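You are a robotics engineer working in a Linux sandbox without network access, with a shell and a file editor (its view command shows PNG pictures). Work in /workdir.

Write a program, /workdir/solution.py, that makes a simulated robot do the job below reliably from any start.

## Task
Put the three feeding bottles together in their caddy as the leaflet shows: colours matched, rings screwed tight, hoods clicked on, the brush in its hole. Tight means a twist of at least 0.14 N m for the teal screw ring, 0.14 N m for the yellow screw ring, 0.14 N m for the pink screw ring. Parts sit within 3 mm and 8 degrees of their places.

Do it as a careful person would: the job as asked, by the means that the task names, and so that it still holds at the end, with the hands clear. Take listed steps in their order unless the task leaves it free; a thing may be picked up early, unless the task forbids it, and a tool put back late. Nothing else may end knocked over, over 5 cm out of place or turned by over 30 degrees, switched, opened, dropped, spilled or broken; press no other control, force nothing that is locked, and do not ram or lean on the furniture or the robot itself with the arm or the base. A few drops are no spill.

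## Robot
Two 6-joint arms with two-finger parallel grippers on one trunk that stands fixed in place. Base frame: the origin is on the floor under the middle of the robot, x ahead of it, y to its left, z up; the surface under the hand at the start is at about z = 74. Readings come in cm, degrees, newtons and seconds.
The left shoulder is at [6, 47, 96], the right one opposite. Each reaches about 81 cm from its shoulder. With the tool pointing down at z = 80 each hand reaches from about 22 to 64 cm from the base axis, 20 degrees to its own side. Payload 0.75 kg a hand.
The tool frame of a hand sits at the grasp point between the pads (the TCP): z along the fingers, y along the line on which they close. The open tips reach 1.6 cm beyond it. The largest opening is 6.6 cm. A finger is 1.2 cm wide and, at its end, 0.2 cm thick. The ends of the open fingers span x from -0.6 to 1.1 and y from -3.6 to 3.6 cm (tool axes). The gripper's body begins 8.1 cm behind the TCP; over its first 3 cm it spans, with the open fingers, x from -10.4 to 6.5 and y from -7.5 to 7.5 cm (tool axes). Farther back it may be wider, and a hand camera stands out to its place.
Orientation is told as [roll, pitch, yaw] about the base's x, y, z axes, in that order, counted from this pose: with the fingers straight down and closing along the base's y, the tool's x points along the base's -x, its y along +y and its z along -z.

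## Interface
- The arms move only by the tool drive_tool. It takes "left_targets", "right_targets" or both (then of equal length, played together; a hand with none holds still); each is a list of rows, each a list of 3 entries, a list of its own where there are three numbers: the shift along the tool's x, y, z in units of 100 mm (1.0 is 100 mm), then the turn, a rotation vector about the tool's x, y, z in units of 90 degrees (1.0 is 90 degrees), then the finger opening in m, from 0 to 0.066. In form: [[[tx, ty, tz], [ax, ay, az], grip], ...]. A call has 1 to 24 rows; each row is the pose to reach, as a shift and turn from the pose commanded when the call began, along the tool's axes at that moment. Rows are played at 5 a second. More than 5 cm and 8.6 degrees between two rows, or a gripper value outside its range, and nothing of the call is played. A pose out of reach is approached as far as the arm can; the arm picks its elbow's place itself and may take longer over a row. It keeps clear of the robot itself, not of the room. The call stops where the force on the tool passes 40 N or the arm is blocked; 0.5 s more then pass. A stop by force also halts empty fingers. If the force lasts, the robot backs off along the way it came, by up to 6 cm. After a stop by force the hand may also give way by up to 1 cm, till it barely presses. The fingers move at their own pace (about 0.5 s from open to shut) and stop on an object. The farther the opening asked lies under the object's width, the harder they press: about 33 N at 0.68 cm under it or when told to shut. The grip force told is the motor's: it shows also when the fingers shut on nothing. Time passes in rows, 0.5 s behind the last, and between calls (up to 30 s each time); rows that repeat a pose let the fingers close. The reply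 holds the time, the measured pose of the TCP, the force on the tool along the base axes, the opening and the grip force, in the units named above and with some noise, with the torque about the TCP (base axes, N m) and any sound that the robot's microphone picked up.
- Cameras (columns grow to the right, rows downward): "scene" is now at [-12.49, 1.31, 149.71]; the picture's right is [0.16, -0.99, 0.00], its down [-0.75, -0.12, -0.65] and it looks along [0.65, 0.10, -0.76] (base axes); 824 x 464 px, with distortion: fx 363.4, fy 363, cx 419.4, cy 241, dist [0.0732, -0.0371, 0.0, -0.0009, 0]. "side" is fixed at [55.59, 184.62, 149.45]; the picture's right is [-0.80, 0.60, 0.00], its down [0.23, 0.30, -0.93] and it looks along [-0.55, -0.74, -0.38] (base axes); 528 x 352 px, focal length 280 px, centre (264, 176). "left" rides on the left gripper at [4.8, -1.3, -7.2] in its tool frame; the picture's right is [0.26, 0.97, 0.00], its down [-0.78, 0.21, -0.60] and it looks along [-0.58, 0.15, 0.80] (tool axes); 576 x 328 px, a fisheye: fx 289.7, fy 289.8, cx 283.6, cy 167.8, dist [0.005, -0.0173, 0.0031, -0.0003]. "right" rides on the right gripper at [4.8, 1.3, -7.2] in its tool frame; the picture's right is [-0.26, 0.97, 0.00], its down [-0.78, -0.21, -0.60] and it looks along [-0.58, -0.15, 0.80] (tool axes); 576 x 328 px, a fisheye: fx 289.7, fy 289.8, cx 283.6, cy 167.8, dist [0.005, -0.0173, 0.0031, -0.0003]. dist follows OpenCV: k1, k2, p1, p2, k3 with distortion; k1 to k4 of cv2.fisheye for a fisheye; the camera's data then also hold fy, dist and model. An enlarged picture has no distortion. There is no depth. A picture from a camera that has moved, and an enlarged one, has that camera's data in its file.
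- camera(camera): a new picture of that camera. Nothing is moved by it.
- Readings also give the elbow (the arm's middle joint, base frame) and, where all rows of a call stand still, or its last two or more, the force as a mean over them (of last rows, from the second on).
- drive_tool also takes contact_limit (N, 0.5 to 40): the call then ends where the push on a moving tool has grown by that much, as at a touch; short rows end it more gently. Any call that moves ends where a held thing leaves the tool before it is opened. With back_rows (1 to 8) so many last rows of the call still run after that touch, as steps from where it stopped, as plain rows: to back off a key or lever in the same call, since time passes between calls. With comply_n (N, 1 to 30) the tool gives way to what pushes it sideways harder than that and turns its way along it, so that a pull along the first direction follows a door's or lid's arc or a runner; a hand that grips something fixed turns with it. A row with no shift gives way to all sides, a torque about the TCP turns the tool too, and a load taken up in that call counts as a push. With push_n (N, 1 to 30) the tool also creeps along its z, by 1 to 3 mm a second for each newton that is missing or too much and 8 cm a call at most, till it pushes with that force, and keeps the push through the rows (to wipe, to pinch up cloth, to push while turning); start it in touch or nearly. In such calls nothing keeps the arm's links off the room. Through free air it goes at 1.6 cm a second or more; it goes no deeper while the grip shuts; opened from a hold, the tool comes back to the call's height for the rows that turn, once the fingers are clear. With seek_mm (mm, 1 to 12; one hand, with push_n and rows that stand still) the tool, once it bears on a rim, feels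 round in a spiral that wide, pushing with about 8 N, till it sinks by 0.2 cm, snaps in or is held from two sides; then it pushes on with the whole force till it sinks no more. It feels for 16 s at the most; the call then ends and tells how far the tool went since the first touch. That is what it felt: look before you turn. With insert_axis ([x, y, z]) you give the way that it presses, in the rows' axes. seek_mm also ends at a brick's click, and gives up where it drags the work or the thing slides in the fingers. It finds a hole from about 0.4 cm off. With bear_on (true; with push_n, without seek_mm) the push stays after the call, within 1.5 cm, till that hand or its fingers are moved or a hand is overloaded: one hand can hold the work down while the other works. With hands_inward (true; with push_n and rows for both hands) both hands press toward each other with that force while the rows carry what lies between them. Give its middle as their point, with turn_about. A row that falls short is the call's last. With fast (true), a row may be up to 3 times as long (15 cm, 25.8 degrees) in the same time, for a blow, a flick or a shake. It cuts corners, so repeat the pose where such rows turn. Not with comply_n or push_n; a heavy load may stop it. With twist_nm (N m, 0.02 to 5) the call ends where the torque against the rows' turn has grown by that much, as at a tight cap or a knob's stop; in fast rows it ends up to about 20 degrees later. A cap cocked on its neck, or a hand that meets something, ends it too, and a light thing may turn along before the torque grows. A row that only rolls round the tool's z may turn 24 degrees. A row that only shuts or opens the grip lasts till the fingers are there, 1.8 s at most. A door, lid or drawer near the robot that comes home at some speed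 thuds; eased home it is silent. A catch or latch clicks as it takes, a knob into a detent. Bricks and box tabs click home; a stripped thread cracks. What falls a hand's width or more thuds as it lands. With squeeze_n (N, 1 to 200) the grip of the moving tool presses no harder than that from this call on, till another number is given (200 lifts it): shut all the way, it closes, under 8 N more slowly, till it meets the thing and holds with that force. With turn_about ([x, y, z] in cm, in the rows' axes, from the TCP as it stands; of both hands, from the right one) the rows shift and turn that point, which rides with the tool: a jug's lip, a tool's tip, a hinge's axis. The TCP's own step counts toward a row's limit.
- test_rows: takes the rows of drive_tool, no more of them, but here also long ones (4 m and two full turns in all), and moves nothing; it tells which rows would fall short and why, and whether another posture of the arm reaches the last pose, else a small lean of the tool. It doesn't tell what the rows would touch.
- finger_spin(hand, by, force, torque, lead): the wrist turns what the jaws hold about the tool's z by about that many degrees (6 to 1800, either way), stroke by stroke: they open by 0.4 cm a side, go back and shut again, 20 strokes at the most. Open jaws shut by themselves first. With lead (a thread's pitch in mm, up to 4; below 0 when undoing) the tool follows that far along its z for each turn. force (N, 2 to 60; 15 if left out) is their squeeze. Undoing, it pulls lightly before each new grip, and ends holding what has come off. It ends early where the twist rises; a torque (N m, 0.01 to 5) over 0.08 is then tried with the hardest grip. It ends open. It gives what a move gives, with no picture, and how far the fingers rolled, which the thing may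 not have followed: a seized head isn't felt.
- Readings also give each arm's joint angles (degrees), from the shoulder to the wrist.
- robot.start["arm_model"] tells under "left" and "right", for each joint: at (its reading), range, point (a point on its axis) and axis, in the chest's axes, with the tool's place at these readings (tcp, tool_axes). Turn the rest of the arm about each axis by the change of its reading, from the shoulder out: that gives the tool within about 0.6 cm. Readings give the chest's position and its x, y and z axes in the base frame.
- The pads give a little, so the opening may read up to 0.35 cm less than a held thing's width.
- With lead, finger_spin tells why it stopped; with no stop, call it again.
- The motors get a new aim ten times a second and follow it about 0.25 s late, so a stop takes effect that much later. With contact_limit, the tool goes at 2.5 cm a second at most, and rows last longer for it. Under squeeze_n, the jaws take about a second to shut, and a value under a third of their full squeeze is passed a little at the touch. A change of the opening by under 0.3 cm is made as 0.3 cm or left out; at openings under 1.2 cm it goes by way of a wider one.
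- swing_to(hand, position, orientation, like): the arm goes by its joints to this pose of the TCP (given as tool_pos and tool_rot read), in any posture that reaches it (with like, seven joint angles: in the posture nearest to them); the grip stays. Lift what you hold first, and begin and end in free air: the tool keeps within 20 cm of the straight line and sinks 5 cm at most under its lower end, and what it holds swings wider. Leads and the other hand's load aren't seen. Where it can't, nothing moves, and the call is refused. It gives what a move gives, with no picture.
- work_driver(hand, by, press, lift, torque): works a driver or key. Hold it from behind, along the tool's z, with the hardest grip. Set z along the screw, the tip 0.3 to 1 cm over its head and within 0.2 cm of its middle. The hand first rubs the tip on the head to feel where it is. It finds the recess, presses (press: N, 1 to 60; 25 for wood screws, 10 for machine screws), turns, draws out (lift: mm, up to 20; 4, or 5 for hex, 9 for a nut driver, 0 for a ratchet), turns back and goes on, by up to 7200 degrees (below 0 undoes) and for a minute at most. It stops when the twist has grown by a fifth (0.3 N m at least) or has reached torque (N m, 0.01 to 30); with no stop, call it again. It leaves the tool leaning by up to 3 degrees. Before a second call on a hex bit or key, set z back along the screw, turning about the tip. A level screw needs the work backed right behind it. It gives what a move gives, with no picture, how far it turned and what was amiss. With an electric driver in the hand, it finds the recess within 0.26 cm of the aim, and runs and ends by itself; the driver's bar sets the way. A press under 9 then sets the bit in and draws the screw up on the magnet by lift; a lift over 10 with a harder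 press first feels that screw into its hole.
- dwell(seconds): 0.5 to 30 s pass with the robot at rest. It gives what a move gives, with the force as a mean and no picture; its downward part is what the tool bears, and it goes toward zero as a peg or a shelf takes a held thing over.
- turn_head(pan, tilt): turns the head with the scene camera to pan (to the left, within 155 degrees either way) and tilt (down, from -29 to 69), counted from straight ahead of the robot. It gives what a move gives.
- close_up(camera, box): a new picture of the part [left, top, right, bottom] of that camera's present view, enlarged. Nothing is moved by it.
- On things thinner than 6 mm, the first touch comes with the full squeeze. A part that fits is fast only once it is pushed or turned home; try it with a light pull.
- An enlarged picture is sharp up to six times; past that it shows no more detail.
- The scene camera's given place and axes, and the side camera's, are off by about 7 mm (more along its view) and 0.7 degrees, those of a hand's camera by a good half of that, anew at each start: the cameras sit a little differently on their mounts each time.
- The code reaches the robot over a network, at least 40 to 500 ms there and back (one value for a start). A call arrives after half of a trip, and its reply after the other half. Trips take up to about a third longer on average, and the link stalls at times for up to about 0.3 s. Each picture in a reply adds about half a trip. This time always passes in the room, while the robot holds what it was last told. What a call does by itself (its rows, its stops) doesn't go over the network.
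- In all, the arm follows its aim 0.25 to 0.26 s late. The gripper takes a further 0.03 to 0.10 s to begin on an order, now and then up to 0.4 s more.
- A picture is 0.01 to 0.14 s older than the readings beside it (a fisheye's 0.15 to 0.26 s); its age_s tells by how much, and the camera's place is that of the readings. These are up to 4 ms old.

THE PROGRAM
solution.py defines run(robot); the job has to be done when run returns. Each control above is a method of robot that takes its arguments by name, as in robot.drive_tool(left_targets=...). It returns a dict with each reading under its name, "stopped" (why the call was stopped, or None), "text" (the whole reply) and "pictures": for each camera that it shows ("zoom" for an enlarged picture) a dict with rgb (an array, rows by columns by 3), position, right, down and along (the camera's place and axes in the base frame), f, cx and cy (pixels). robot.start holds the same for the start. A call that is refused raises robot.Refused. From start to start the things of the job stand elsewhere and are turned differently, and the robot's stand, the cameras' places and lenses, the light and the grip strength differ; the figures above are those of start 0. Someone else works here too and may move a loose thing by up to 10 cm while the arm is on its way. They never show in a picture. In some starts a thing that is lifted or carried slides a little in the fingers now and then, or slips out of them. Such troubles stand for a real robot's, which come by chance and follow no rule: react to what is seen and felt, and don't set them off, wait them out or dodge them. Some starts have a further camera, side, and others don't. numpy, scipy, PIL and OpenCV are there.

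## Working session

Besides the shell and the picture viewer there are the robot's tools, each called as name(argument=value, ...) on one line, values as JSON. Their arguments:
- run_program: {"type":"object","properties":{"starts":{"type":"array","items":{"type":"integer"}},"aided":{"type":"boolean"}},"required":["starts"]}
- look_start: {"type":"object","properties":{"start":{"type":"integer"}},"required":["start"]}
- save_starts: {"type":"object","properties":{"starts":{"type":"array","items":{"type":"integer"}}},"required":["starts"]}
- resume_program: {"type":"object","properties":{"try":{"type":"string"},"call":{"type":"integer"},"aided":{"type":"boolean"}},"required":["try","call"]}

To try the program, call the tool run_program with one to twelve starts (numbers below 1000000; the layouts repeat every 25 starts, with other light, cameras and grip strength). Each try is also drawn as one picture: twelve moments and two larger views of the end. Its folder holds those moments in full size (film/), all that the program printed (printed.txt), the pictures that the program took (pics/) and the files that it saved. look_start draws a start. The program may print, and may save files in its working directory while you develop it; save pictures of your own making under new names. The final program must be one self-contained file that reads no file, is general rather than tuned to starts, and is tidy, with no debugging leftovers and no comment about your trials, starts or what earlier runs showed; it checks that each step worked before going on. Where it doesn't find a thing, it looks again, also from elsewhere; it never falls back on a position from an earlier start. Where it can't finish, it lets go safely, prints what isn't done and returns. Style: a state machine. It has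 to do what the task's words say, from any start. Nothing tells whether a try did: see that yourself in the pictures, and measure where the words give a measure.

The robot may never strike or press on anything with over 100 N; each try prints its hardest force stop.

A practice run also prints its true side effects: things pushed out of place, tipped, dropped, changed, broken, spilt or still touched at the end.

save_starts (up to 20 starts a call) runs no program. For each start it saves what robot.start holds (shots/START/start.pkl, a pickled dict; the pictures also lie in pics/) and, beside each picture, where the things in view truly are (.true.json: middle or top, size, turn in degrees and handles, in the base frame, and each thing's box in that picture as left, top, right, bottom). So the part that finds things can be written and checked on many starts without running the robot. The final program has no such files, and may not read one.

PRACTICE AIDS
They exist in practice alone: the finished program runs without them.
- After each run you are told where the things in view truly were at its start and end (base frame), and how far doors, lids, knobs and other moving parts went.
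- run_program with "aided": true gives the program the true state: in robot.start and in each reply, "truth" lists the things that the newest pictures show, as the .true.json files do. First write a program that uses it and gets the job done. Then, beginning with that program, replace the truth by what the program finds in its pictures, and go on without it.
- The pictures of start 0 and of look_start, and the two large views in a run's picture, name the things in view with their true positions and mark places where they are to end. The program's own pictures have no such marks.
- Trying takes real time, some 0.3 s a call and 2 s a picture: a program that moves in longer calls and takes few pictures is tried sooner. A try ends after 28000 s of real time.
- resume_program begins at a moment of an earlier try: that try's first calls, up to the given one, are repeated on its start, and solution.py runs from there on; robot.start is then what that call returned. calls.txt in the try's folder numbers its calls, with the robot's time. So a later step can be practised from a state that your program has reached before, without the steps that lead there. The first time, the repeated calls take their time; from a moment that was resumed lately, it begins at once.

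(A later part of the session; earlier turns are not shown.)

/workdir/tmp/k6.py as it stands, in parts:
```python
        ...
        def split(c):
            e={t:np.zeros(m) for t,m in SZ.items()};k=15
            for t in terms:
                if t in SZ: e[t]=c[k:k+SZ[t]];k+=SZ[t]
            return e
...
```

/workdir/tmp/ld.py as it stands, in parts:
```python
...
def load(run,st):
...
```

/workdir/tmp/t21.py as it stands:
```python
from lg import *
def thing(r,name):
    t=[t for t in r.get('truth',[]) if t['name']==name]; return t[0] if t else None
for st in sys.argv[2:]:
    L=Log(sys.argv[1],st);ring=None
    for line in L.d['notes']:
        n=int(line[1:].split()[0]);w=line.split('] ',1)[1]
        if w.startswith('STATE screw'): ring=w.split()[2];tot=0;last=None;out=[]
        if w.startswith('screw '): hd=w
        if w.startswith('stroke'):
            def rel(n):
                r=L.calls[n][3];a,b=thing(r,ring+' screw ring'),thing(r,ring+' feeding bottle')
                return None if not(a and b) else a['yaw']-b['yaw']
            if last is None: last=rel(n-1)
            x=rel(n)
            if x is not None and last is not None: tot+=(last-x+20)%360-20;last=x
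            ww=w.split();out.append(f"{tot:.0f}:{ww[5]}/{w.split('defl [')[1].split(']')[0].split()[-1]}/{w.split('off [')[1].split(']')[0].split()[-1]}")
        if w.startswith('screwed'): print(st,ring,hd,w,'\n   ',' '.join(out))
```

```bash
cd /workdir && sed -n 271,529p src/g_job.py; cat src/x_dev.py build.py
```

```text
                              for k, target in enumerate(targets)])
            for k in in_short_order(arm, tools):
                self.travel(arm, tools[k])
                views.append(self.look(arm, ball(targets[k], 21)))
        self.scene.boxes.pop("unseen", None)
        self.scene.find_leaflet(views)
        self.scene.observe(views)
        lost = any(part.pose is None for part in self.scene.parts)
        note("lost", [str(part) for part in self.scene.parts if part.pose is None])  # dev
        return self.survey if lost and self.surveys == 1 else self.choose

    def choose(self):
        """Take the next part in the leaflet's order, and plan its first move."""
        scene, planner = self.scene, self.planner
        todo = [part for part in scene.parts if not part.done]
        stage = todo[0].kind if todo else None
        if stage != self.stage:
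            self.stage = stage
            return self.review
        if not todo:
            return self.finish
        due = [part for part in todo if part.kind == stage and part.pose is not None]
        for part in due:
            if part.seated:
                self.part = part
                return self.screw if stage == "ring" else self.press
        if stage == "bottle":
            seats = [self.seat("bottle", hole) for hole in range(3)]
            behind = [part for part in todo if part.pose is not None and scene.local(part.middle)[0] > 0]
            walled = [part for part in behind if planner.walled_in(part, seats)]
            due = [part for part in walled if part not in due] + sorted(due, key=lambda part: part not in walled)
        for part in due:
            hole = self.hole_for(part)
            seat = self.seat(part.kind, hole)
            move = planner.first_move(part, seat, FITTINGS[part.kind].rise, self.shunned[part], part.kind != stage)
            if move:
                self.part, (self.arm, self.hold, self.place) = part, move
                self.hole = hole if self.place is seat else None
                note("move", part, self.arm.name, self.hold.slant, self.hold.roll, self.hold.width, "hole", self.hole, self.place[:3, 3])  # dev
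                return self.inspect
        return self.survey

    def inspect(self):
        """Look at the part from the side, and then from where the fingers will come."""
        arm, part = self.arm, self.part
        self.views = []
        tool = self.planner.grasp(arm, self.hold, part, part.pose)
        aside = self.side_view(backed(tool, STANDOFF))
        if aside is not None:
            self.travel(arm, aside)
            self.follow_part()
        arm.opening = self.hold.opening
        tool = self.planner.grasp(arm, self.hold, part, part.pose, near=tool)
        self.travel(arm, backed(tool, STANDOFF))
        self.follow_part()
        return self.take

    def take(self):
        """Bring the fingers round the part, shut them and lift."""
        arm, part, hold = self.arm, self.part, self.hold
        self.slide(backed(self.planner.grasp(arm, hold, part, part.pose, near=arm.tool), 3.2))
        self.follow_part()
        self.shunned[part].append((arm, hold))
        tool = self.planner.grasp(arm, hold, part, part.pose, near=arm.tool)
        arm.settle(backed(tool, 3.0), 0.12, 2)
        self.slide(tool, 0.6)
        miss = arm.settle(tool, 0.1, 3)
        gap = arm.grip(0, squeeze_n=FITTINGS[part.kind].squeeze)
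        note(f"gripped {gap} of {hold.width} miss {miss:.2f}", arm.tool[:3, 3] - tool[:3, 3])  # dev
        if not max(hold.width - 1.0, 0.25) < gap < hold.width + 0.5:
            raise Setback(f"the fingers missed the {part}")
        held = inverse(arm.tool) @ part.pose
        self.held = pose(aligning(held[:3, 2], held[:3, 2] * [1, 0, 1]) @ held[:3, :3], held[:3, 3] * [1, 0, 1])
        self.slide(shifted(arm.tool, LIFT * UP))
        self.look_in_hand()
        self.shunned[part].pop()
        return self.carry

    def carry(self):
        """Bring the part over its place, and again if it has slid in the fingers meanwhile."""
        rise = LIFT if self.hole is None else FITTINGS[self.part.kind].rise
        for near in (None, True, True):
            tool = self.planner.grasp(self.arm, self.hold, self.part, self.place, rise, near and self.arm.tool)
            self.travel(self.arm, shifted(tool, rise * UP))
            if self.look_in_hand() < 0.4:
                break
        return self.lower

    def lower(self):
        """Set the part down on its place; where it does not enter, lift it and try a little aside."""
        arm, part = self.arm, self.part
        entry = 0 if self.hole is None else FITTINGS[part.kind].entry
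        tool = self.planner.grasp(arm, self.hold, part, self.place, 0, near=arm.tool)
        over = shifted(tool, (arm.tool[2, 3] - tool[2, 3]) * UP)
        self.slide(over)
        arm.settle(over, 0.15, 2, 0.5)
        ahead = unit((self.place[:3, 3] - (tool @ arm.camera_mount())[:3, 3]) * [1, 1, 0])
        for along, across in PECKS:
            if self.peck(shifted(tool, along * ahead + across * np.cross(UP, ahead)), entry):
                part.fast = part.kind == "hood" and self.hole is not None and self.push(26)
                return self.release
            self.slide(shifted(arm.tool, 1.3 * UP), 0.7)
        raise Setback(f"the {part} does not go into its place")

    def release(self):
        """Let go, and check that the part sits where it should."""
        part = self.part
        part.pose = self.place if self.hole is not None else self.arm.tool @ self.held
        self.let_go()
        self.views = []
        if self.hole is None:
            self.follow_part()
            return self.choose
        for aside in (False, True):
            if aside:
                tool = self.side_view(self.arm.tool)
                if tool is None:
                    break
                self.travel(self.arm, tool)
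            self.views.append(self.look(self.arm, ball(part.middle, PAINTED[part.kind].radius + 2.5)))
            if self.in_place(part, self.views) or part.fast:
                part.seated, part.hole = True, self.hole
                return self.choose
        raise Setback(f"the {part} does not sit in its place")

    def screw(self):
        """Turn the ring, stroke by stroke, till its twist has risen well above what it took to run it down."""
        ring = self.part
        seat = self.seat("ring", ring.hole)
        ring.pose = shifted(seat, -0.3 * UP)
        arm, self.hold, tools = self.planner.stroke(ring)
        self.arm, arm.opening = arm, self.hold.opening
        note("screw", arm.name, self.hold.slant, self.hold.roll, len(tools))  # dev

        def sunk(poses):
            return shifted(poses, (0.3 - THREAD_PITCH * min(ring.turned / 360, THREAD_TURNS)) * UP)

        self.travel(arm, backed(sunk(tools[0]), STANDOFF))
        self.slide(sunk(tools[0]))
        running, tight = [], 0
        while tight < 2 and ring.turned < 360 * (THREAD_TURNS + 2):
            force = 10 if ring.turned == 0 else 21 if ring.turned < 360 * (THREAD_TURNS + 1) else 25
            twist = self.stroke(sunk(tools), force)
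            ring.turned += STROKE_STEP * (len(tools) - 1)
            if ring.turned < 360 * THREAD_TURNS - 90:
                running.append(twist)
            elif running and twist - np.median(running) > TIGHT + TWIST_MARGIN:
                tight += 1
            if tight < 2:
                self.drive(arm, arm.joints_for(sunk(tools[::-1]))[0])
        ring.pose = sunk(ring.pose)
        self.let_go()
        ring.fast = True
        note("screwed", tight, self.in_place(ring, [self.look(arm, ball(ring.middle, 5))]))  # dev
        return self.choose

    def press(self):
        """Click a hood on that has not clicked under the grip: push on its top with the shut fingers."""
        hood = self.part
        self.arm, self.hold = self.planner.best_hold(hood, PUSHING_HOLDS)
        tool = self.planner.grasp(self.arm, self.hold, hood, hood.pose)
        self.arm.grip(0, squeeze_n=200)
        self.travel(self.arm, shifted(tool, LIFT * UP))
        self.slide(shifted(tool, 0.5 * UP))
        self.arm.settle(shifted(tool, 0.4 * UP), 0.15, 3)
        self.slide(shifted(tool, -0.2 * UP), 0.3)
        snapped = self.push(34)
        self.slide(shifted(tool, LIFT * UP))
        note("pressed", snapped)  # dev
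        hood.fast = True
        return self.choose

    def review(self):
        """Look at the caddy from both sides: where it stands, and whether all that was put in still sits."""
        scene, views, caddies = self.scene, [], []
        for arm in sorted(self.arms, key=lambda arm: arm is not self.arm):
            self.travel(arm, self.planner.overview(arm, scene.spot(-1, -2, 5), 33, 0, 1.0))
            views.append(self.look(arm, apply(scene.caddy, np.vstack([CADDY_CORNERS, DOTS + [4, 0, 15]])), 12))
            found = sight_caddy(views[-1], CADDY_TOP)
            if found:
                caddies.append(levelled(views[-1].camera @ inverse(found[0])))
        note("caddy", [(inverse(scene.caddy) @ caddy)[[0, 1, 1], [3, 3, 0]] * [1, 1, 57] for caddy in caddies])  # dev
        if caddies:
            caddy = levelled(np.mean(caddies, 0))
            if norm(apply(caddy, CADDY_CORNERS) - apply(scene.caddy, CADDY_CORNERS)).max() > 0.5 / len(caddies):
                scene.move_caddy(caddy)
        for part in [part for hole in range(3) for part in self.uppermost(hole)] + scene.parts[-1:]:
            if part.seated and self.in_place(part, views) is False and not part.fast:
                part.seated, self.part = False, part
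                return self.search
        return self.choose

    def recover(self):
        """After a setback: put aside what is still held, else draw the hand back and look round."""
        if self.setbacks > MOST_SETBACKS or self.colours is None:
            return self.finish
        if self.part is None:
            return self.survey
        self.arm.note(self.robot.dwell(seconds=1.5))
        if self.held is not None:
            self.part.pose = self.arm.tool @ self.held
            if self.arm.gap > 0.3 and not self.setting_aside:
                return self.set_aside
        self.let_go()
        return self.search

    def set_aside(self):
        """Put the held part down in the open, to take it afresh."""
        self.setting_aside = True
        if self.hole is not None and norm((self.part.pose - self.place)[:2, 3]) < 3:
            self.slide(shifted(self.arm.tool, max(self.place[2, 3] + FITTINGS[self.part.kind].rise - self.part.pose[2, 3], 0) * UP))
        with contextlib.suppress(Setback):
            self.look_in_hand()
        self.place, self.hole = self.planner.resting_place(self.arm, self.hold, self.part), None
        if self.place is None:
            raise Setback(f"there is no place to put the {self.part} down")
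        return self.carry

    def search(self):
        """Look round the place where the part was last known, from two sides."""
        scene, part = self.scene, self.part
        if part.seated or part.pose is None:
            return self.review
        spot = np.r_[part.middle[:2], scene.mat + 2]
        arm = min(self.arms, key=lambda arm: norm(spot - arm.shoulder) - 10 * (arm is self.arm))
        scene.boxes["unseen"] = (pose(position=spot), np.array([-13, -13, -3]), np.array([13, 13, 10]))
        views = []
        for swing in (-40, 40):
            self.travel(arm, self.planner.overview(arm, spot, 38, swing))
            views.append(self.look(arm, ball(spot, 18)))
        del scene.boxes["unseen"]
        seen = scene.observe(views, part)
        note("search", part, part in seen, part.pose is not None and part.middle, "lost", [str(part) for part in self.scene.parts if part.pose is None])  # dev
        if part not in seen:
            part.pose = None
        self.stage = None if norm(scene.local(spot)[:1]) < 12 else self.stage
        return self.choose if part in seen else self.survey

    def finish(self):
        """Clear the hands and tell what is not done."""
        for arm in self.arms:
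            with contextlib.suppress(Setback, self.robot.Refused):
                self.park(arm)
        left = [str(part) for part in self.scene.parts if not part.done]
        print("Not done: " + ", ".join(left) if left else "The three bottles and the brush are in the caddy.")

    def run(self):
        state = self.begin
        while state:
            try:
                state = state()
            except (Setback, self.robot.Refused) as setback:
                print(f"Setback: {setback}")
                self.setbacks += 1
                state = self.recover


def run(robot):
    Job(robot).run()


import pickle, time, traceback, base64, zlib, copy
np.set_printoptions(linewidth=200, suppress=True, precision=2)
class Tap:
    def __init__(s, robot, first=0): s._r, s.n, s.start, s.t, s.log, s.truth = robot, first, robot.start, 0, [], {}
    def __getattr__(s, name):
        f = getattr(s._r, name)
        if name == 'Refused': return f
        def call(**kw):
            s.n += 1
            r = f(**kw)
            s.t = r.get('time', s.t)
            s.log.append((s.n, name, {k: (v if not k.endswith('targets') else len(v)) for k, v in kw.items()}, {k: v for k, v in r.items() if k not in ('pictures',)}))
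            return r
        return call
DEV = dict(views={}, snaps=[], notes=[])
_vi = View.__init__
def _view_init(self, arm, picture):
    _vi(self, arm, picture); self.number = arm.robot.n
    DEV['views'][self.number] = dict(hand=arm.name, q=self.q, gap=self.gap, lens=self.lens, cal=arm.calibration.copy(), white=arm.white.copy())
View.__init__ = _view_init
def note(*a):
    DEV['notes'].append(f"[{TAP.n} {TAP.t:.0f}s] " + ' '.join(str(x) for x in a))
class Pk(pickle.Pickler):
    def persistent_id(s, o):
        if isinstance(o, Tap): return ('robot',)
        if isinstance(o, Shape):
            for k, v in globals().items():
                if v is o: return ('global', k)
        if isinstance(o, Hold):
            for k, v in HOLDS.items():
                if o in v: return ('hold', k, v.index(o))
        if isinstance(o, type) and o.__name__ in ('Job', 'Arm', 'Scene', 'Planner', 'Part', 'View', 'Hold') : return ('global', o.__name__)
        if isinstance(o, np.ndarray) and o.size > 50000: return ('none',)
class Uk(pickle.Unpickler):
    def persistent_load(s, p):
        return {'robot': lambda: TAP, 'global': lambda: globals()[p[1]], 'hold': lambda: HOLDS[p[1]][p[2]], 'none': lambda: None}[p[0]]()
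View.__getstate__ = lambda s: {k: v for k, v in s.__dict__.items() if k in ('arm', 'lens', 'q', 'gap', 'number', 'tool', 'camera', 'eye')}
Arm.__getstate__ = lambda s: {k: (v if k != 'reply' else None) for k, v in s.__dict__.items()}
import io
def snap(job, name):
    b = io.BytesIO(); Pk(b).dump(job); DEV['snaps'].append((TAP.n, TAP.t, name, zlib.compress(b.getvalue())))
def unsnap(b): return Uk(io.BytesIO(zlib.decompress(b))).load()
def dev_save():
    st = dict(TAP.start); st['pictures'] = {h: dict(st['pictures'][h], rgb=np.zeros((328, 576, 0))) for h in HANDS}
    pickle.dump(dict(DEV, start=st, log=TAP.log), open('log.pkl', 'wb'))
    open('notes.txt', 'w').write('\n'.join(DEV['notes']) + '\n')
def _watch(name):
    f = getattr(Job, name)
    def g(self):
        snap(self, name); note('STATE', name, getattr(self, 'part', '') or '')
        try: return f(self)
        except (Setback, TAP.Refused) as e: note('SETBACK', e); raise
    g.__name__ = name
    setattr(Job, name, g)
import inspect
for _n, _f in list(vars(Job).items()):
    if inspect.isfunction(_f) and _f.__code__.co_argcount == 1 and _n not in ('run',) and _f.__code__.co_firstlineno >= Job.begin.__code__.co_firstlineno * 0 and _n in STATES: _watch(_n)
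def run(robot):
    global TAP
    TAP = Tap(robot, RESUME[0] if RESUME else 0); t0 = time.process_time()
    if RESUME:
        TAP.start = dict(robot.start); TAP.start.update(RESUME[3])
        job = unsnap(RESUME[2]); job.begin = getattr(job, RESUME[1])
        for a in job.arms: a.reply = robot.start
        for p in job.scene.parts:
            pass
        job.views = []
    else: job = Job(TAP)
    try: job.run()
    except BaseException: print(traceback.format_exc()[-1500:])
    finally:
        job.__dict__.pop('begin', None); snap(job, 'end'); dev_save(); print(f'calls {TAP.n} time {TAP.t:.0f} cpu {time.process_time() - t0:.0f} views {len(DEV["views"])}')
_send = Arm.send
def _logged(self, aims, opening=None, **o):
    r = _send(self, aims, opening, **o)
    DEV.setdefault('aims', []).append((TAP.n, self.name, np.array(aims[-1]), self.q.copy(), r))
    return r
Arm.send = _logged
import sys,glob,re,pickle,base64,zlib
src=''.join(open(f).read() for f in sorted(glob.glob('/workdir/src/[a-w]_*.py')))
args=sys.argv[1:]
if 'final' in args:
    open('/workdir/solution.py','w').write(re.sub(r'\n *note\(.*\)  # dev','',src));sys.exit()
extra=''.join(open(f'/workdir/src/{a}').read() for a in args if a.endswith('.py'));args=[a for a in args if not a.endswith('.py')]
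body=src[src.index('    # -- states'):]
states=re.findall(r'    def (\w+)\(self\):',body+extra)
res='None'
if args:
    d=pickle.load(open(glob.glob(f'/workdir/runs/{args[0]}*')[0]+'/log.pkl','rb'))
    s=[s for s in d['snaps'] if s[0]==int(args[1]) and (len(args)<4 or s[2]==args[3])][0]
    print('resume',s[:3])
    blob=pickle.dumps((s[0],args[2] if len(args)>2 else s[2],s[3],{k:d['start'][k] for k in ('pictures','arm_model')}))
    res=f'__import__("pickle").loads(__import__("base64").b64decode({base64.b64encode(blob)!r}))'
open('/workdir/solution.py','w').write(src+extra+f'\nSTATES={states!r}\nRESUME={res}\n'+open('/workdir/src/x_dev.py').read())
```

```bash
cd /workdir && cat tmp/trk.py tmp/lg.py tmp/t24.py tmp/t29.py
```

```text
from lg import *
HUES = {"teal": 170, "pink": 338, "yellow": 46, "tan": 34, "orange": 18, "purple": 258}
SOLID = dict(PAINTED, ring=Shape([(0,0)]+OUTLINES['ring'][1:8]+[(0,2.72)]))
RIMS = {'ring': [(1.545, 2.72)]}

def silhouette(kind, eye, count=56):
    shape = SOLID[kind]
    steps = np.linspace(-1.15, 1.15, count) * (shape.radius + 0.2)
    spots = np.stack(np.meshgrid(steps, steps, [0]), -1).reshape(-1, 3)
    rays = unit(shape.centre + spots @ frame_on(shape.centre - eye).T - eye)
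    miss, touch, normal = shape.graze(eye, rays, 0.25)
    rim = (miss > 0.02) & (miss < 0.02 + steps[1] - steps[0])
    normal = unit(normal[rim])
    points = eye + rays[rim] * norm(touch[rim] - eye)[:, None] - miss[rim, None] * normal
    true = abs(shape.graze(eye, unit(points - eye))[0]) < 0.015
    points, normal = points[true], normal[true]
    outer = np.ones(len(points), bool)
    for r, z in RIMS.get(kind, ()):
        if eye[2] > z + 0.12 * norm(eye):
            out = about(2, np.arange(0, 360, 6))[:, :, 0]
            P = r * out + z * UP
            n = unit(np.cross(P - eye, np.cross(UP, out)))
            n *= -np.sign(np.sum(n * out, 1))[:, None]
            points, normal, outer = np.vstack([points, P]), np.vstack([normal, n]), np.r_[outer, np.zeros(len(P), bool)]
    return points, normal, outer

def behind_fingers(view, points):
    own = apply(inverse(view.tool), np.linspace(view.eye, points, 25))
    levels = FINGER.reshape(3, 4, 3)[::-1]
    (back, inner), (front, outer) = [[np.interp(own[..., 2], levels[:, 0, 2], levels[:, corner, axis]) for axis in (0, 1)] for corner in (0, 3)]
    aside = abs(own[..., 1]) - view.gap / 2
    return np.any((own[..., 2] < 1.75) & (own[..., 0] > back - 0.15) & (own[..., 0] < front + 0.15) & (aside > inner - 0.05) & (aside < outer + 0.15), 0)

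def smooth_of(view):
    if not hasattr(view,'smooth'):
        view.smooth = cv2.GaussianBlur(np.sqrt(view.rgb.astype(np.float32) / 255), (0, 0), 1.0)
    return view.smooth
def tint(view, paint):
    c=view.__dict__.setdefault('tints',{})
    if paint not in c:
        hue, saturation, value = view.hsv
        c[paint]=(saturation * np.clip((32 - abs((hue - HUES[paint] + 180) % 360 - 180)) / 16, 0, 1) * np.clip(value/0.08-0.4,0,1)).astype(np.float32)
    return c[paint]
def remap(image, pixels):
    pixels = pixels.astype(np.float32)
    return cv2.remap(image, pixels[..., 0], pixels[..., 1], cv2.INTER_LINEAR, borderMode=cv2.BORDER_REPLICATE)

def traced(view, kind, place, paint, scale, dbg=None):
    own, normal, outermost = silhouette(kind, apply(np.linalg.inv(place), view.eye[None])[0])
    points = apply(place, own)
    fine = view.inside(view.pixels(points), 8) & ~behind_fingers(view, points)
    if not fine.any(): return np.zeros((0,3)),np.zeros((0,3)),np.zeros(0),np.zeros(0),np.zeros((0,3))
    points, outermost, own, n0 = points[fine], outermost[fine], own[fine], normal[fine]
    normal = unit(n0 @ np.linalg.inv(place)[:3, :3])
    at = view.pixels(points)
    out = 100 * (view.pixels(points + 0.01 * normal) - at)
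    width = max(scale * np.median(norm(out)), 1.5)
    offsets = np.arange(-int(2 * width) - 7, int(2 * width) + 8)
    lines = at[:, None] + offsets[:, None] * unit(out)[:, None]
    along = unit(out)[:, None, ::-1] * [1, -1]
    sm = smooth_of(view)
    shades = [remap(sm, lines + k * along) for k in (-3, -1.5, 0, 1.5, 3)]
    rise = norm(np.gradient(np.mean(shades, 0), axis=1))
    slant = norm(shades[3] + shades[4] - shades[0] - shades[1]) / 9
    sharp = rise - (np.roll(rise, 4, 1) + np.roll(rise, -4, 1)) / 2 - 1.5 * slant
    colour = remap(tint(view, paint), lines)
    inner, outer = [(np.roll(colour, 3 * way, 1) + np.roll(colour, 5 * way, 1)) / 2 for way in (1, -1)]
    merit = (np.clip(sharp / 0.012, 0, 1) * np.clip(inner / 0.2 - 0.3, 0, 1) * np.clip(2.2 - 2.0 * outermost[:,None]*outer / (inner + 0.01), 0.2, 1)
             * (rise >= np.roll(rise, 1, 1)) * (rise > np.roll(rise, -1, 1)) * (abs(offsets) <= offsets[-1] - 6))
    best = np.argmax(merit * np.exp(-0.5 * (offsets / (1.5 * width)) ** 2), 1)
    merit = merit[np.arange(len(at)), best]
    off = offsets[0] + peak_of(rise, best)
    if dbg is not None: dbg[:] = [at, at+off[:,None]*unit(out), merit, own, n0, off/norm(out), outermost]
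    return points, normal, off / norm(out), merit

def track(kind, paint, start, views, spread, scales=(0.3, 0.2, 0.12, 0.08, 0.05, 0.035, 0.025, 0.025), squeeze=np.eye(4), at=None, axes0=np.eye(3), dbg=None):
    middle = pose(position=SOLID[kind].centre)
    first = start @ middle
    at = first if at is None else at @ middle
    B = np.kron(np.eye(2), axes0)
    stiffness = B @ np.diag(np.array(spread, float) ** -2) @ B.T
    for scale in scales:
        points, normal, miss, merit = map(np.concatenate, zip(*[traced(view, kind, squeeze @ at @ inverse(middle), paint, scale, dbg)[:4] for view in views]))
        if len(merit) < 10: return start, 0.0
        slope = np.c_[normal, np.radians(np.cross(points - at[:3, 3], normal))]
        drift, step = np.r_[at[:3, 3] - first[:3, 3], turn_of(at[:3,:3] @ first[:3, :3].T)], np.zeros(6)
        for sub in range(3):
            fit = 1 / (1 + ((miss - slope @ step) / scale) ** 2)
            weight = 60 / len(miss) * merit * (fit / scale) ** 2
            step = np.linalg.solve(slope.T @ (weight[:, None] * slope) + stiffness, slope.T @ (weight * miss) - stiffness @ drift)
        at = nudged(at, step)
    if dbg is not None: dbg += [miss - slope @ step, slope]
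    return at @ inverse(middle), np.mean(merit * fit)

def inhand_cases(run, sts):
    for st in sts:
        L = Log(run, st); off = offset(L)
        for n, w in noted(L, 'in hand'):
            j = L.job(n - 1); v = L.view(n, j); p = j.part
            pos, ax, mv = [np.array(x.split(), float) for x in re.findall(r'\[([-\d\. ]+)\]', w)[:3]]
            old = pose(frame_on(ax), pos)
            c = apply(v.tool @ old, BODIES[p.kind].centre[None])[0] + off
            t = nearest(L.calls[n][3], p.kind, p.paint, c)
            yield st, n, j, v, p, old, t, off
from ld import *
import re,os,zlib,io
_dev=open('/workdir/src/x_dev.py').read()
exec(_dev[_dev.index('class Pk'):_dev.index('View.__getstate__')])
class Tap: pass
class Log:
    def __init__(s,run,st):
        s.dir=sorted(glob.glob(f'/workdir/runs/{int(run):03d}_start{st}')+glob.glob(f'/workdir/runs/{int(run):03d}_start{st}_*'))[0];s.d=pickle.load(open(s.dir+'/log.pkl','rb'));s.st=st
        s.robot=Rb();s.robot.start=s.d['start'];s.calls={c[0]:c for c in s.d['log']}
        s.files=dict(zip(list(s.d['views'])[::-1],sorted(glob.glob(s.dir+'/pics/*_zoom.png'),key=lambda f:-int(os.path.basename(f).split('_')[0]))))
    def job(s,n=None,name=None):
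        global TAP;TAP=s.robot
        sn=[x for x in s.d['snaps'] if (n is None or x[0]<=n) and (name is None or x[2]==name)][-1]
        return Uk(io.BytesIO(zlib.decompress(sn[3]))).load()
    def view(s,n,job,own=False):
        e=s.d['views'][n];v=View.__new__(View);v.arm=job.arms[HANDS.index(e['hand'])];v.lens=e['lens'];v.q=e['q'];v.gap=e['gap'];v.outlines={};v.number=n
        v.rgb=cv2.imread(s.files[n])[:,:,::-1].copy()
        if own: v.arm.calibration=e['cal']
        v.update();return v
    def views(s,a,b,job): return [s.view(n,job) for n in s.d['views'] if a<n<=b]
    def span(s,name,k=0):
        S=s.d['snaps'];i=[i for i,x in enumerate(S) if x[2]==name][k];return S[i][0],S[i+1][0]
def brief(sc,T,tol=.6,atol=8):
    b=[t for k,c,t in T if k=='brush'][0]['centre'];off=sc.caddy[:3,3]-[b[0]+15,b[1]+14.8,78];out=[]
    for p in sc.parts:
        if p.pose is None: out.append(f'{p}: LOST');continue
        t=min([t for k,cc,t in T if k==p.kind and cc==p.paint],key=lambda t:norm(t['centre']-cen(p)))
        e=cen(p)-t['centre']-off;a=angle(p.pose[:3,2],UP)
        if norm(e)>tol or abs(a-t['tilt'])>atol: out.append(f"{p}: {e.round(1)} {a:.0f}/{t['tilt']}")
    return f'off {off[:2]} '+'; '.join(out)
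def things(r,kind=None,paint=None):
    return [t for t in r.get('truth',[]) if t['name'].split()[-1] in ('bottle','tube','teat','ring','hood','brush') and (kind is None or kind_of(t['name'])[0]==kind) and (paint is None or kind_of(t['name'])[1]==paint)]
def nearest(r,kind,paint,p):
    T=things(r,kind,paint); return min(T,key=lambda t:norm(t['centre']-p)) if T else None
def offset(L):
    j=L.job(name='choose');b=[t for c in L.d['log'][:150] for t in things(c[3],'brush')][0]['centre']
    return np.array([b[0]+15,b[1]+14.8,78])-j.scene.frame[:3,3]
def noted(L,key):
    for line in L.d['notes']:
        w=line.split('] ',1)[1]
        if w.startswith(key): yield int(line[1:].split()[0]),w
from trk import *
import time
kinds=sys.argv[1].split(',');show=sys.argv[2:]
ims=[];R={}
for st,n,j,v,p,old,t,off in inhand_cases(18,range(4)):
    if p.kind not in kinds or t is None: continue
    if show and f'{st}:{n}' not in show: continue
    sq=np.eye(4)
    if p.kind=='teat' and v.gap>2: sq=v.tool@np.diag([1,min(1,v.gap/2.96),1,1])@inverse(v.tool)
    dbg=[];t0=time.time()
    new,sh=track(p.kind,p.paint,v.tool@old,[v],(.5,.2,.5,3,8,3),squeeze=sq,axes0=v.tool[:3,:3],dbg=dbg)
    def err(P):
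        e=apply(P,BODIES[p.kind].centre[None])[0]+off-t['centre'];ah=unit(P[:3,3]-v.eye);sd=unit(np.cross(UP,ah))
        return np.r_[e@ah,e@sd,e@np.cross(ah,sd),angle(P[:3,2],UP)-t['tilt']]
    h=inverse(v.tool)@new
    print(st,n,p,j.arm.name[0],j.hold.slant,'old',err(v.tool@old),'new',err(new),f'tilt {t["tilt"]} sh {sh:.2f} y {apply(h,PAINTED[p.kind].centre[None])[0,1]:.2f} {h[1,2]:.2f} g {v.gap}')
    R.setdefault(p.kind,[]).append(np.r_[err(v.tool@old),err(new)])
    if show:
        im=v.rgb.copy()
        for a in dbg[0]: cv2.circle(im,tuple(np.round(a).astype(int)),1,(255,0,0),-1)
        for a,m in zip(dbg[1][dbg[2]>.1],dbg[2][dbg[2]>.1]): cv2.circle(im,tuple(np.round(a).astype(int)),1,(0,255,0) if m>.5 else (0,120,255),-1)
        im=np.ascontiguousarray(im[::-1,::-1]);cv2.putText(im,f'{st}:{n}',(5,30),0,1,(0,0,255),2);ims.append(im)
for k,r in R.items(): r=np.array(r);print(k,'median',np.median(r,0),'mad',1.48*np.median(abs(r-np.median(r,0)),0),'std',r.std(0))
if show: grid(ims,3,size=560)
from trk import *
# seated checks right after release
for st in range(4):
    L=Log(18,st);off=offset(L);S=L.d['snaps']
    for i,s in enumerate(S):
        if s[2]!='release': continue
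        j=L.job(s[0],'release');p=j.part
        if j.hole is None: continue
        ns=[n for n in L.d['views'] if s[0]<n<=S[i+1][0]]
        if not ns: continue
        v=L.view(ns[0],j);seat=j.place
        c=apply(seat,BODIES[p.kind].centre[None])[0]+off
        t=nearest(L.calls[ns[0]][3],p.kind,p.paint,c)
        a,sa=track(p.kind,p.paint,seat,[v],(.4,.4,.4,5,5,5))
        print(st,ns[0],p,'true',t['centre']-c,t['tilt'],'fit',apply(a,BODIES[p.kind].centre[None])[0]+off-c,f'{angle(a[:3,2],UP):.1f} sh {sa:.2f}')
```

```bash
cd /workdir/tmp && export OMP_NUM_THREADS=1 OPENBLAS_NUM_THREADS=1 && cat ld.py | head -50 && python3 t21.py 18 1 3 | cut -c1-170 | head -70; cat ../runs/018_start*/printed.txt | cut -c1-200 | sort | uniq -c | sort -rn | head -30
```

```text
import sys,pickle;sys.path.insert(0,'/workdir')
import glob
src=''.join(open(f).read() for f in sorted(glob.glob('/workdir/src/[a-w]_*.py')))
exec(compile(src,'lib','exec'))
np.set_printoptions(linewidth=200,suppress=True,precision=2)
class Rb: pass
def load(run,st):
    d=pickle.load(open(f'/workdir/runs/{run}_start{st}/log.pkl','rb'))
    r=Rb();r.start=pickle.load(open(f'/workdir/shots/{st%25}/start.pkl','rb'))
    arms={h:Arm(r,h) for h in HANDS}
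    for h,c in zip(HANDS,d['cal']): arms[h].calibration=c if len(c)>15 else np.insert(c,9,[0,0])
    V=[]
    for e in d['views']:
        v=View.__new__(View);v.arm=arms[e['hand']];v.rgb=e['rgb'];v.lens=e['lens'];v.q=e['q'];v.gap=e['gap'];v.tag=e['tag'];v.e=e;v.outlines={};v.update();V.append(v)
    return d,arms,V
def grid(ims,n,name='/workdir/tmp/a.png',size=None):
    if size: ims=[cv2.resize(i,(size,size),interpolation=cv2.INTER_AREA) for i in ims]
    ims=list(ims)
    while len(ims)%n: ims.append(np.zeros_like(ims[0]))
    cv2.imwrite(name,np.vstack([np.hstack(ims[i:i+n]) for i in range(0,len(ims),n)])[:,:,::-1])
def poly(im,uv,col,closed=False): cv2.polylines(im,[np.round(uv*16).astype(np.int32)],closed,col,1,cv2.LINE_AA,4)
def rectify(v,T,e1,e2,r1,r2,s=30,off=np.zeros(3),gamma=.55,step=2):
    a=np.arange(r1[0],r1[1],1/s);b=np.arange(r2[1],r2[0],-1/s)
    P=off+a[None,:,None]*np.array(e1)+b[:,None,None]*np.array(e2)
    uv=v.pixels(apply(T,P.reshape(-1,3))).reshape(len(b),len(a),2).astype(np.float32)
    im=cv2.remap(v.rgb,uv[...,0],uv[...,1],cv2.INTER_CUBIC)
    im=(255*(im/255.)**gamma).astype(np.uint8);o=im.copy()
    for x in np.arange(np.ceil(r1[0]/step)*step,r1[1],step):
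        u=int(round((x-r1[0])*s));cv2.line(o,(u,0),(u,len(b)),(255,0,0),1);cv2.putText(im,f'{x:g}',(u+2,12),0,.4,(0,0,255))
    for y in np.arange(np.ceil(r2[0]/step)*step,r2[1],step):
        u=int(round((r2[1]-y)*s));cv2.line(o,(0,u),(len(a),u),(255,0,0),1);cv2.putText(im,f'{y:g}',(2,u-2),0,.4,(0,0,255))
    return cv2.addWeighted(im,.7,o,.3,0)

def recal(run,st):
    import os
    d,arms,V=load(run,st);fn=f'/workdir/tmp/r_{run}_{st}.pkl'
    if os.path.exists(fn): cal,caddy=pickle.load(open(fn,'rb'))
    else:
        S=[(v,*f[:2]) for v in V if v.tag in('cal','survey') for f in [sight_caddy(v,78)] if f]
        caddy,m=calibrate(list(arms.values()),S,d['caddy']);cal=[a.calibration for a in arms.values()]
        print(caddy[:3,3],np.degrees(np.arctan2(caddy[1,0],caddy[0,0])),m.round(1),*cal,sep='\n')
        pickle.dump((cal,caddy),open(fn,'wb'))
    for a,c in zip(arms.values(),cal): a.calibration=c
    for v in V: v.update()
    for a in arms.values(): a.white=np.median([white_of(v,inverse(caddy)@v.camera) for v in V if v.arm is a and v.tag=='cal'][:3],0)
    return caddy,arms,V
import json
KN={'feeding bottle':'bottle','vent tube':'vent','bottle teat':'teat','screw ring':'ring','teat hood':'hood','teat brush':'brush'}
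def kind_of(name):
    w=name.split();c=w[0] if w[0] in COLOURS else None
1 teal screw left 20 0 25 screwed 0 True 
    19:0.09/-0.16/-0.07 139:0.08/0.28/-0.33 257:0.1/0.03/-0.39 378:0.09/0.47/-0.26 495:0.08/0.32/-0.19 608:0.05/0.27/-0.84 623:0.16/-0.39/-1.01 622:0.15/0.01/-0.62 623:0.
1 yellow screw left 30 0 16 screwed 1 True 
    74:0.07/-0.03/-0.05 151:0.1/0.53/-0.28 226:0.1/0.49/-0.13 302:0.07/0.04/-0.17 377:0.08/0.6/-0.27 454:0.07/0.36/-0.22 528:0.1/0.82/-0.23 602:0.1/0.57/-0.42 679:0.08/0.
1 pink screw right 40 0 15 screwed 2 True 
    70:0.12/0.01/-0.18 142:0.1/-0.44/-0.14 212:0.09/-0.38/-0.23 281:0.07/-0.33/-0.23 349:0.11/-1.17/-0.23 416:0.12/-1.42/-0.37 485:0.09/-0.46/-0.17 553:0.09/-0.91/-0.34 6
3 yellow screw left 30 0 16 screwed 1 True 
    74:0.11/0.11/0.32 150:0.09/0.27/0.09 224:0.09/-0.08/0.44 297:0.12/0.58/-0.08 372:0.1/0.54/-0.2 447:0.09/0.79/-0.06 520:0.08/1.05/-0.23 595:0.06/0.51/-0.01 668:0.1/0.9
3 pink screw right 40 0 15 screwed 1 True 
    70:0.08/-0.12/0.06 138:0.14/-0.56/-0.08 206:0.1/-0.41/-0.15 274:0.07/-0.25/-0.14 343:0.11/-0.7/-0.24 411:0.15/-0.34/-0.14 480:0.09/-0.49/-0.12 552:0.11/-0.53/-0.01 62
      3 Setback: the fingers missed the tan teat
      2 Setback: the yellow bottle does not go into its place
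      2 Setback: the fingers missed the teal ring
      1 calls 1619 time 2992 cpu 105 views 307
      1 calls 1615 time 2973 cpu 91 views 290
      1 calls 1427 time 2457 cpu 102 views 299
      1 calls 1282 time 2183 cpu 67 views 183
      1 The three bottles and the brush are in the caddy.
      1 Setback: there is no room for the right hand at the yellow ring
      1 Setback: the yellow hood does not go into its place
      1 Setback: the tan teat does not sit in its place
      1 Setback: the right arm was stopped: stopped in row 4 (right hand): the held thing left the tool; the commanded pose is now the measured one
      1 Setback: the right arm was stopped: stopped in row 11 (right hand): the held thing left the tool; the commanded pose is now the measured one
      1 Setback: the orange brush is not where it was
      1 Setback: the fingers missed the purple vent
      1 Not done: teal ring, teal hood, yellow hood, pink hood, orange brush
      1 Not done: teal hood, orange brush
      1 Not done: tan teat, teal ring, yellow ring, pink ring, teal hood, yellow hood, pink hood, orange brush
```

```bash
cd /workdir/tmp && cat > t30.py <<'E'
from ld import *
import json,collections
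C=collections.defaultdict(collections.Counter)
for s in range(25):
    T={}
    for f in glob.glob(f'/workdir/shots/{s}/pics/*.true.json'):
        d=json.load(open(f))
        for t in (d if isinstance(d,list) else d.get('things',d)):
            T[(t['name'],tuple(t.get('centre',[0])))]=t
    for (n,c),t in T.items():
        if len(c)==3: C[n.split()[-1]][(round(t.get('tilt',0)/5)*5,round(c[2]))]+=1
for k,v in C.items(): print(k,dict(v))
E
python3 t30.py; python3 - <<'E'
import pickle,glob,collections
C=collections.Counter()
for f in glob.glob('/workdir/runs/*/log.pkl'):
    d=pickle.load(open(f,'rb'))
    for c in d['log']:
        if c[3].get('stopped'): C[c[3]['stopped'][:150]]+=1
        if c[3].get('heard'): C['H '+str(c[3]['heard'])[:80]]+=1
for k,v in C.most_common(30): print(v,k)
E
```

```text
bottle {(0, 80): 43, (0, 79): 17, (90, 77): 15}
tube {(75, 76): 38, (0, 78): 25, (85, 76): 5, (65, 76): 5, (80, 76): 1, (75, 75): 1}
teat {(0, 77): 56, (20, 76): 7, (20, 77): 6, (25, 77): 5, (30, 77): 1}
brush {(0, 81): 25}
ring {(0, 76): 51, (20, 76): 6, (0, 75): 15, (15, 76): 2, (10, 76): 1}
hood {(0, 77): 37, (0, 76): 20, (15, 77): 12, (25, 77): 2, (15, 76): 1, (20, 77): 2, (10, 77): 1}Traceback (most recent call last):
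  File "<stdin>", line 5, in <module>
KeyError: 'log'
```

```bash
cd /workdir/tmp && export OMP_NUM_THREADS=1 OPENBLAS_NUM_THREADS=1 && cat t21.py; python3 t21.py 18 1 3; grep -h "stroke" ../runs/018_start1/notes.txt | sed -n 1,12p | cut -c1-220; grep -h -B3 "left the tool" ../runs/018_start*/notes.txt | cut -c1-200
```

```text
from lg import *
def thing(r,name):
    t=[t for t in r.get('truth',[]) if t['name']==name]; return t[0] if t else None
for st in sys.argv[2:]:
    L=Log(sys.argv[1],st);ring=None
    for line in L.d['notes']:
        n=int(line[1:].split()[0]);w=line.split('] ',1)[1]
        if w.startswith('STATE screw'): ring=w.split()[2];tot=0;last=None;out=[]
        if w.startswith('screw '): hd=w
        if w.startswith('stroke'):
            def rel(n):
                r=L.calls[n][3];a,b=thing(r,ring+' screw ring'),thing(r,ring+' feeding bottle')
                return None if not(a and b) else a['yaw']-b['yaw']
            if last is None: last=rel(n-1)
            x=rel(n)
            if x is not None and last is not None: tot+=(last-x+20)%360-20;last=x
            ww=w.split();out.append(f"{tot:.0f}:{ww[5]}/{w.split('defl [')[1].split(']')[0].split()[-1]}/{w.split('off [')[1].split(']')[0].split()[-1]}")
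        if w.startswith('screwed'): print(st,ring,hd,w,'\n   ',' '.join(out))
1 teal screw left 20 0 25 screwed 0 True 
    19:0.09/-0.16/-0.07 139:0.08/0.28/-0.33 257:0.1/0.03/-0.39 378:0.09/0.47/-0.26 495:0.08/0.32/-0.19 608:0.05/0.27/-0.84 623:0.16/-0.39/-1.01 622:0.15/0.01/-0.62 623:0.14/-0.49/-0.22 622:0.19/-0.19/-0.88 623:0.2/-0.29/-0.74 623:0.16/-0.39/-0.46
1 yellow screw left 30 0 16 screwed 1 True 
    74:0.07/-0.03/-0.05 151:0.1/0.53/-0.28 226:0.1/0.49/-0.13 302:0.07/0.04/-0.17 377:0.08/0.6/-0.27 454:0.07/0.36/-0.22 528:0.1/0.82/-0.23 602:0.1/0.57/-0.42 679:0.08/0.43/-0.14 721:0.22/0.29/-0.62 720:0.17/-0.04/-1.03 720:0.15/0.46/-0.59 720:0.24/-0.24/-0.88 721:0.19/-0.14/-0.42 720:0.16/-0.24/-1.04 720:0.27/-0.04/-0.72 720:0.25/-0.14/-0.58 721:0.2/-0.44/-0.6 721:0.32/-0.14/-1.61 721:0.23/-0.34/-0.65
1 pink screw right 40 0 15 screwed 2 True 
    70:0.12/0.01/-0.18 142:0.1/-0.44/-0.14 212:0.09/-0.38/-0.23 281:0.07/-0.33/-0.23 349:0.11/-1.17/-0.23 416:0.12/-1.42/-0.37 485:0.09/-0.46/-0.17 553:0.09/-0.91/-0.34 621:0.08/-1.05/-0.37 689:0.1/-0.7/-0.24 720:0.22/-0.25/-0.14 719:0.28/-0.03/-0.24 720:0.17/-0.13/-0.2 720:0.19/-0.03/-0.16 719:0.17/-0.13/-0.29 719:0.33/-0.03/-0.07
3 yellow screw left 30 0 16 screwed 1 True 
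    74:0.11/0.11/0.32 150:0.09/0.27/0.09 224:0.09/-0.08/0.44 297:0.12/0.58/-0.08 372:0.1/0.54/-0.2 447:0.09/0.79/-0.06 520:0.08/1.05/-0.23 595:0.06/0.51/-0.01 668:0.1/0.97/-0.14 720:0.2/0.22/0.17 720:0.17/0.2/-0.65 720:0.09/0.1/-0.44 720:0.23/0.4/-0.56 720:0.14/0.4/-0.27 719:0.32/-0.1/-0.53 719:0.19/0.2/-0.55 720:0.22/-0.6/-1.35 720:0.19/0.4/-0.08 720:0.27/-0.6/-1.43 720:0.25/0.2/-0.32
3 pink screw right 40 0 15 screwed 1 True 
    70:0.08/-0.12/0.06 138:0.14/-0.56/-0.08 206:0.1/-0.41/-0.15 274:0.07/-0.25/-0.14 343:0.11/-0.7/-0.24 411:0.15/-0.34/-0.14 480:0.09/-0.49/-0.12 552:0.11/-0.53/-0.01 622:0.14/-0.58/-0.17 693:0.11/-0.22/-0. 720:0.18/0.03/-0.46 720:0.23/-0.05/0.15 720:0.22/-0.05/-0.05 720:0.2/0.15/-0.03 720:-0.11/0.15/-0.22 720:-0.09/0.05/-0.22 720:0.32/0.35/-0.12 720:0.2/0.35/0.12 720:0.24/0.05/-0.41 720:0.26/-0.05/-0.15 720:0.22/0.05/-0.14
[621 966s] stroke 10 turned 0.0 T 0.09 F [-9.6, 4.2, 12.6] defl [-0.17  1.1  -0.6   0.19  0.29 -0.16] off [-0.05  0.01 -0.07] 
[631 987s] stroke 21 turned 120.0 T 0.08 F [-8.9, 3.3, 19.3] defl [-0.21  0.8  -0.39  0.58  0.07  0.28] off [-0.06  0.12 -0.33] 
[638 1005s] stroke 21 turned 240.0 T 0.1 F [-9.7, 4.2, 20.0] defl [-0.23  0.8  -0.48  0.5  -0.02  0.03] off [-0.15  0.11 -0.39] 
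[645 1023s] stroke 21 turned 360.0 T 0.09 F [-10.3, 3.0, 19.7] defl [-0.1   0.92 -0.51  0.33 -0.05  0.47] off [-0.11  0.17 -0.26] 
[652 1041s] stroke 21 turned 480.0 T 0.08 F [-6.9, 2.0, 22.1] defl [-0.17  0.84 -0.2   0.53 -0.16  0.32] off [-0.06  0.14 -0.19] 
[659 1059s] stroke 21 turned 600.0 T 0.05 F [-9.0, 4.4, 17.8] defl [-0.13  0.27 -0.24  0.62 -0.16  0.27] off [-0.14  0.26 -0.84] 
[666 1078s] stroke 21 turned 720.0 T 0.16 F [-7.5, 1.8, 16.5] defl [-0.26  0.42 -0.81  0.71  0.26 -0.39] off [-0.23  0.2  -1.01] 
[673 1096s] stroke 21 turned 840.0 T 0.15 F [-10.3, 3.7, 19.1] defl [-0.02  0.69 -0.68  0.54  0.09  0.01] off [-0.09  0.34 -0.62] 
[682 1115s] stroke 21 turned 960.0 T 0.14 F [-10.8, 4.6, 20.7] defl [-0.21  1.03 -0.63  0.54  0.14 -0.49] off [-0.1   0.12 -0.22] 
[692 1136s] stroke 25 turned 1080.0 T 0.19 F [-8.0, 2.0, 20.6] defl [-0.11  0.82 -1.41  0.53  0.65 -0.19] off [-0.19  0.3  -0.88] 
[699 1154s] stroke 25 turned 1200.0 T 0.2 F [-10.0, 5.0, 22.1] defl [-0.07  0.83 -1.16  0.51  0.4  -0.29] off [-0.16  0.32 -0.74] 
[706 1172s] stroke 25 turned 1320.0 T 0.16 F [-11.3, 4.3, 23.7] defl [-0.13  1.06 -1.09  0.53  0.29 -0.39] off [-0.17  0.26 -0.46] 
[831 1362s] STATE take tan teat
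[834 1366s] follow tan teat [ 30.66 -13.26  74.64] [-0.35  0.01  0.94] moved [-0.01 -0.01  0.01] share 0.82 cover 0.99 sight 1.00
[837 1371s] gripped 3.32 of 2.96 miss 0.08 [-0.13  0.03 -0.2 ]
[839 1374s] SETBACK the right arm was stopped: stopped in row 4 (right hand): the held thing left the tool; the commanded pose is now the measured one
--
[840 1376s] STATE set_aside tan teat
[842 1378s] in hand [1.35 0.   1.92] [-0.43  0.   -0.9 ] moved [0.38 0.   0.04] 0.5 share 0.12 cover 0.51 gap 0.68
[842 1378s] STATE carry tan teat
[844 1382s] SETBACK the right arm was stopped: stopped in row 11 (right hand): the held thing left the tool; the commanded pose is now the measured one
```

```bash
cd /workdir && grep -l "seek_mm" runs/*/calls.txt 2>/dev/null | head; grep -l "twist_nm" runs/*/calls.txt | head; ls runs | tr '\n' ' '; head -c 600 runs/018_start1/calls.txt; grep -n "seek\|twist" src/x_*.py tmp/*.py tmp/src_backup*/* 2>/dev/null | cut -c1-160 | head -20
```

```text
003_start0 004_start0 004_start15 004_start6 005_start6 006_start0 006_start9 007_start0 007_start13 007_start23 008_start0 008_start1 008_start10 008_start11 008_start2 008_start3 008_start4 008_start5 008_start6 008_start7 008_start8 008_start9 009_start0 010_start0 011_start0 012_start0 013_start0 014_start0 015_start0 016_start0 017_start0 018_start0 018_start1 018_start2 018_start3 019_start1 1 1.8 s swing_to
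2 3.6 s swing_to
3 7.8 s drive_tool
4 8.8 s dwell
5 8.9 s close_up
6 11.4 s drive_tool
7 12.5 s dwell
8 12.5 s close_up
9 16.8 s drive_tool
10 17.8 s dwell
11 17.9 s close_up
12 20.7 s drive_tool
13 21.8 s dwell
14 21.8 s close_up
15 27.3 s drive_tool
16 28.4 s dwell
17 28.4 s close_up
18 34.0 s drive_tool
19 39.3 s drive_tool
20 40.3 s drive_tool
21 41.3 s dwell
22 41.4 s close_up
23 43.9 s drive_tool
24 44.9 s dwell
25 45.0 s close_up
26 47.4 s drive_tool
27 48.4 s dwell
28 48.4 s close_up
29 53.9 s drive_tool
30 58.1 s drive_tool
31 59.1 s dwell
32 59.2 s close_up
33 63.4 stmp/src_backup2/g_job.py:123:        """Grip the ring, turn it while pressing its bottle into the caddy, and let go; gives the twist."""
tmp/src_backup2/g_job.py:130:        twist = arm.reply[arm.name + "_torque"][2]
tmp/src_backup2/g_job.py:131:        note("stroke", force, "turned", self.part.turned, "T", twist, "F", arm.reply[arm.name + "_contact_force"], "defl", arm.aim 
tmp/src_backup2/g_job.py:134:        return twist
tmp/src_backup2/g_job.py:397:        """Turn the ring, stroke by stroke, till its twist has risen well above what it took to run it down."""
tmp/src_backup2/g_job.py:413:            twist = self.stroke(sunk(tools), force)
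tmp/src_backup2/g_job.py:416:                running.append(twist)
tmp/src_backup2/g_job.py:417:            elif running and twist - np.median(running) > TIGHT + TWIST_MARGIN:
```

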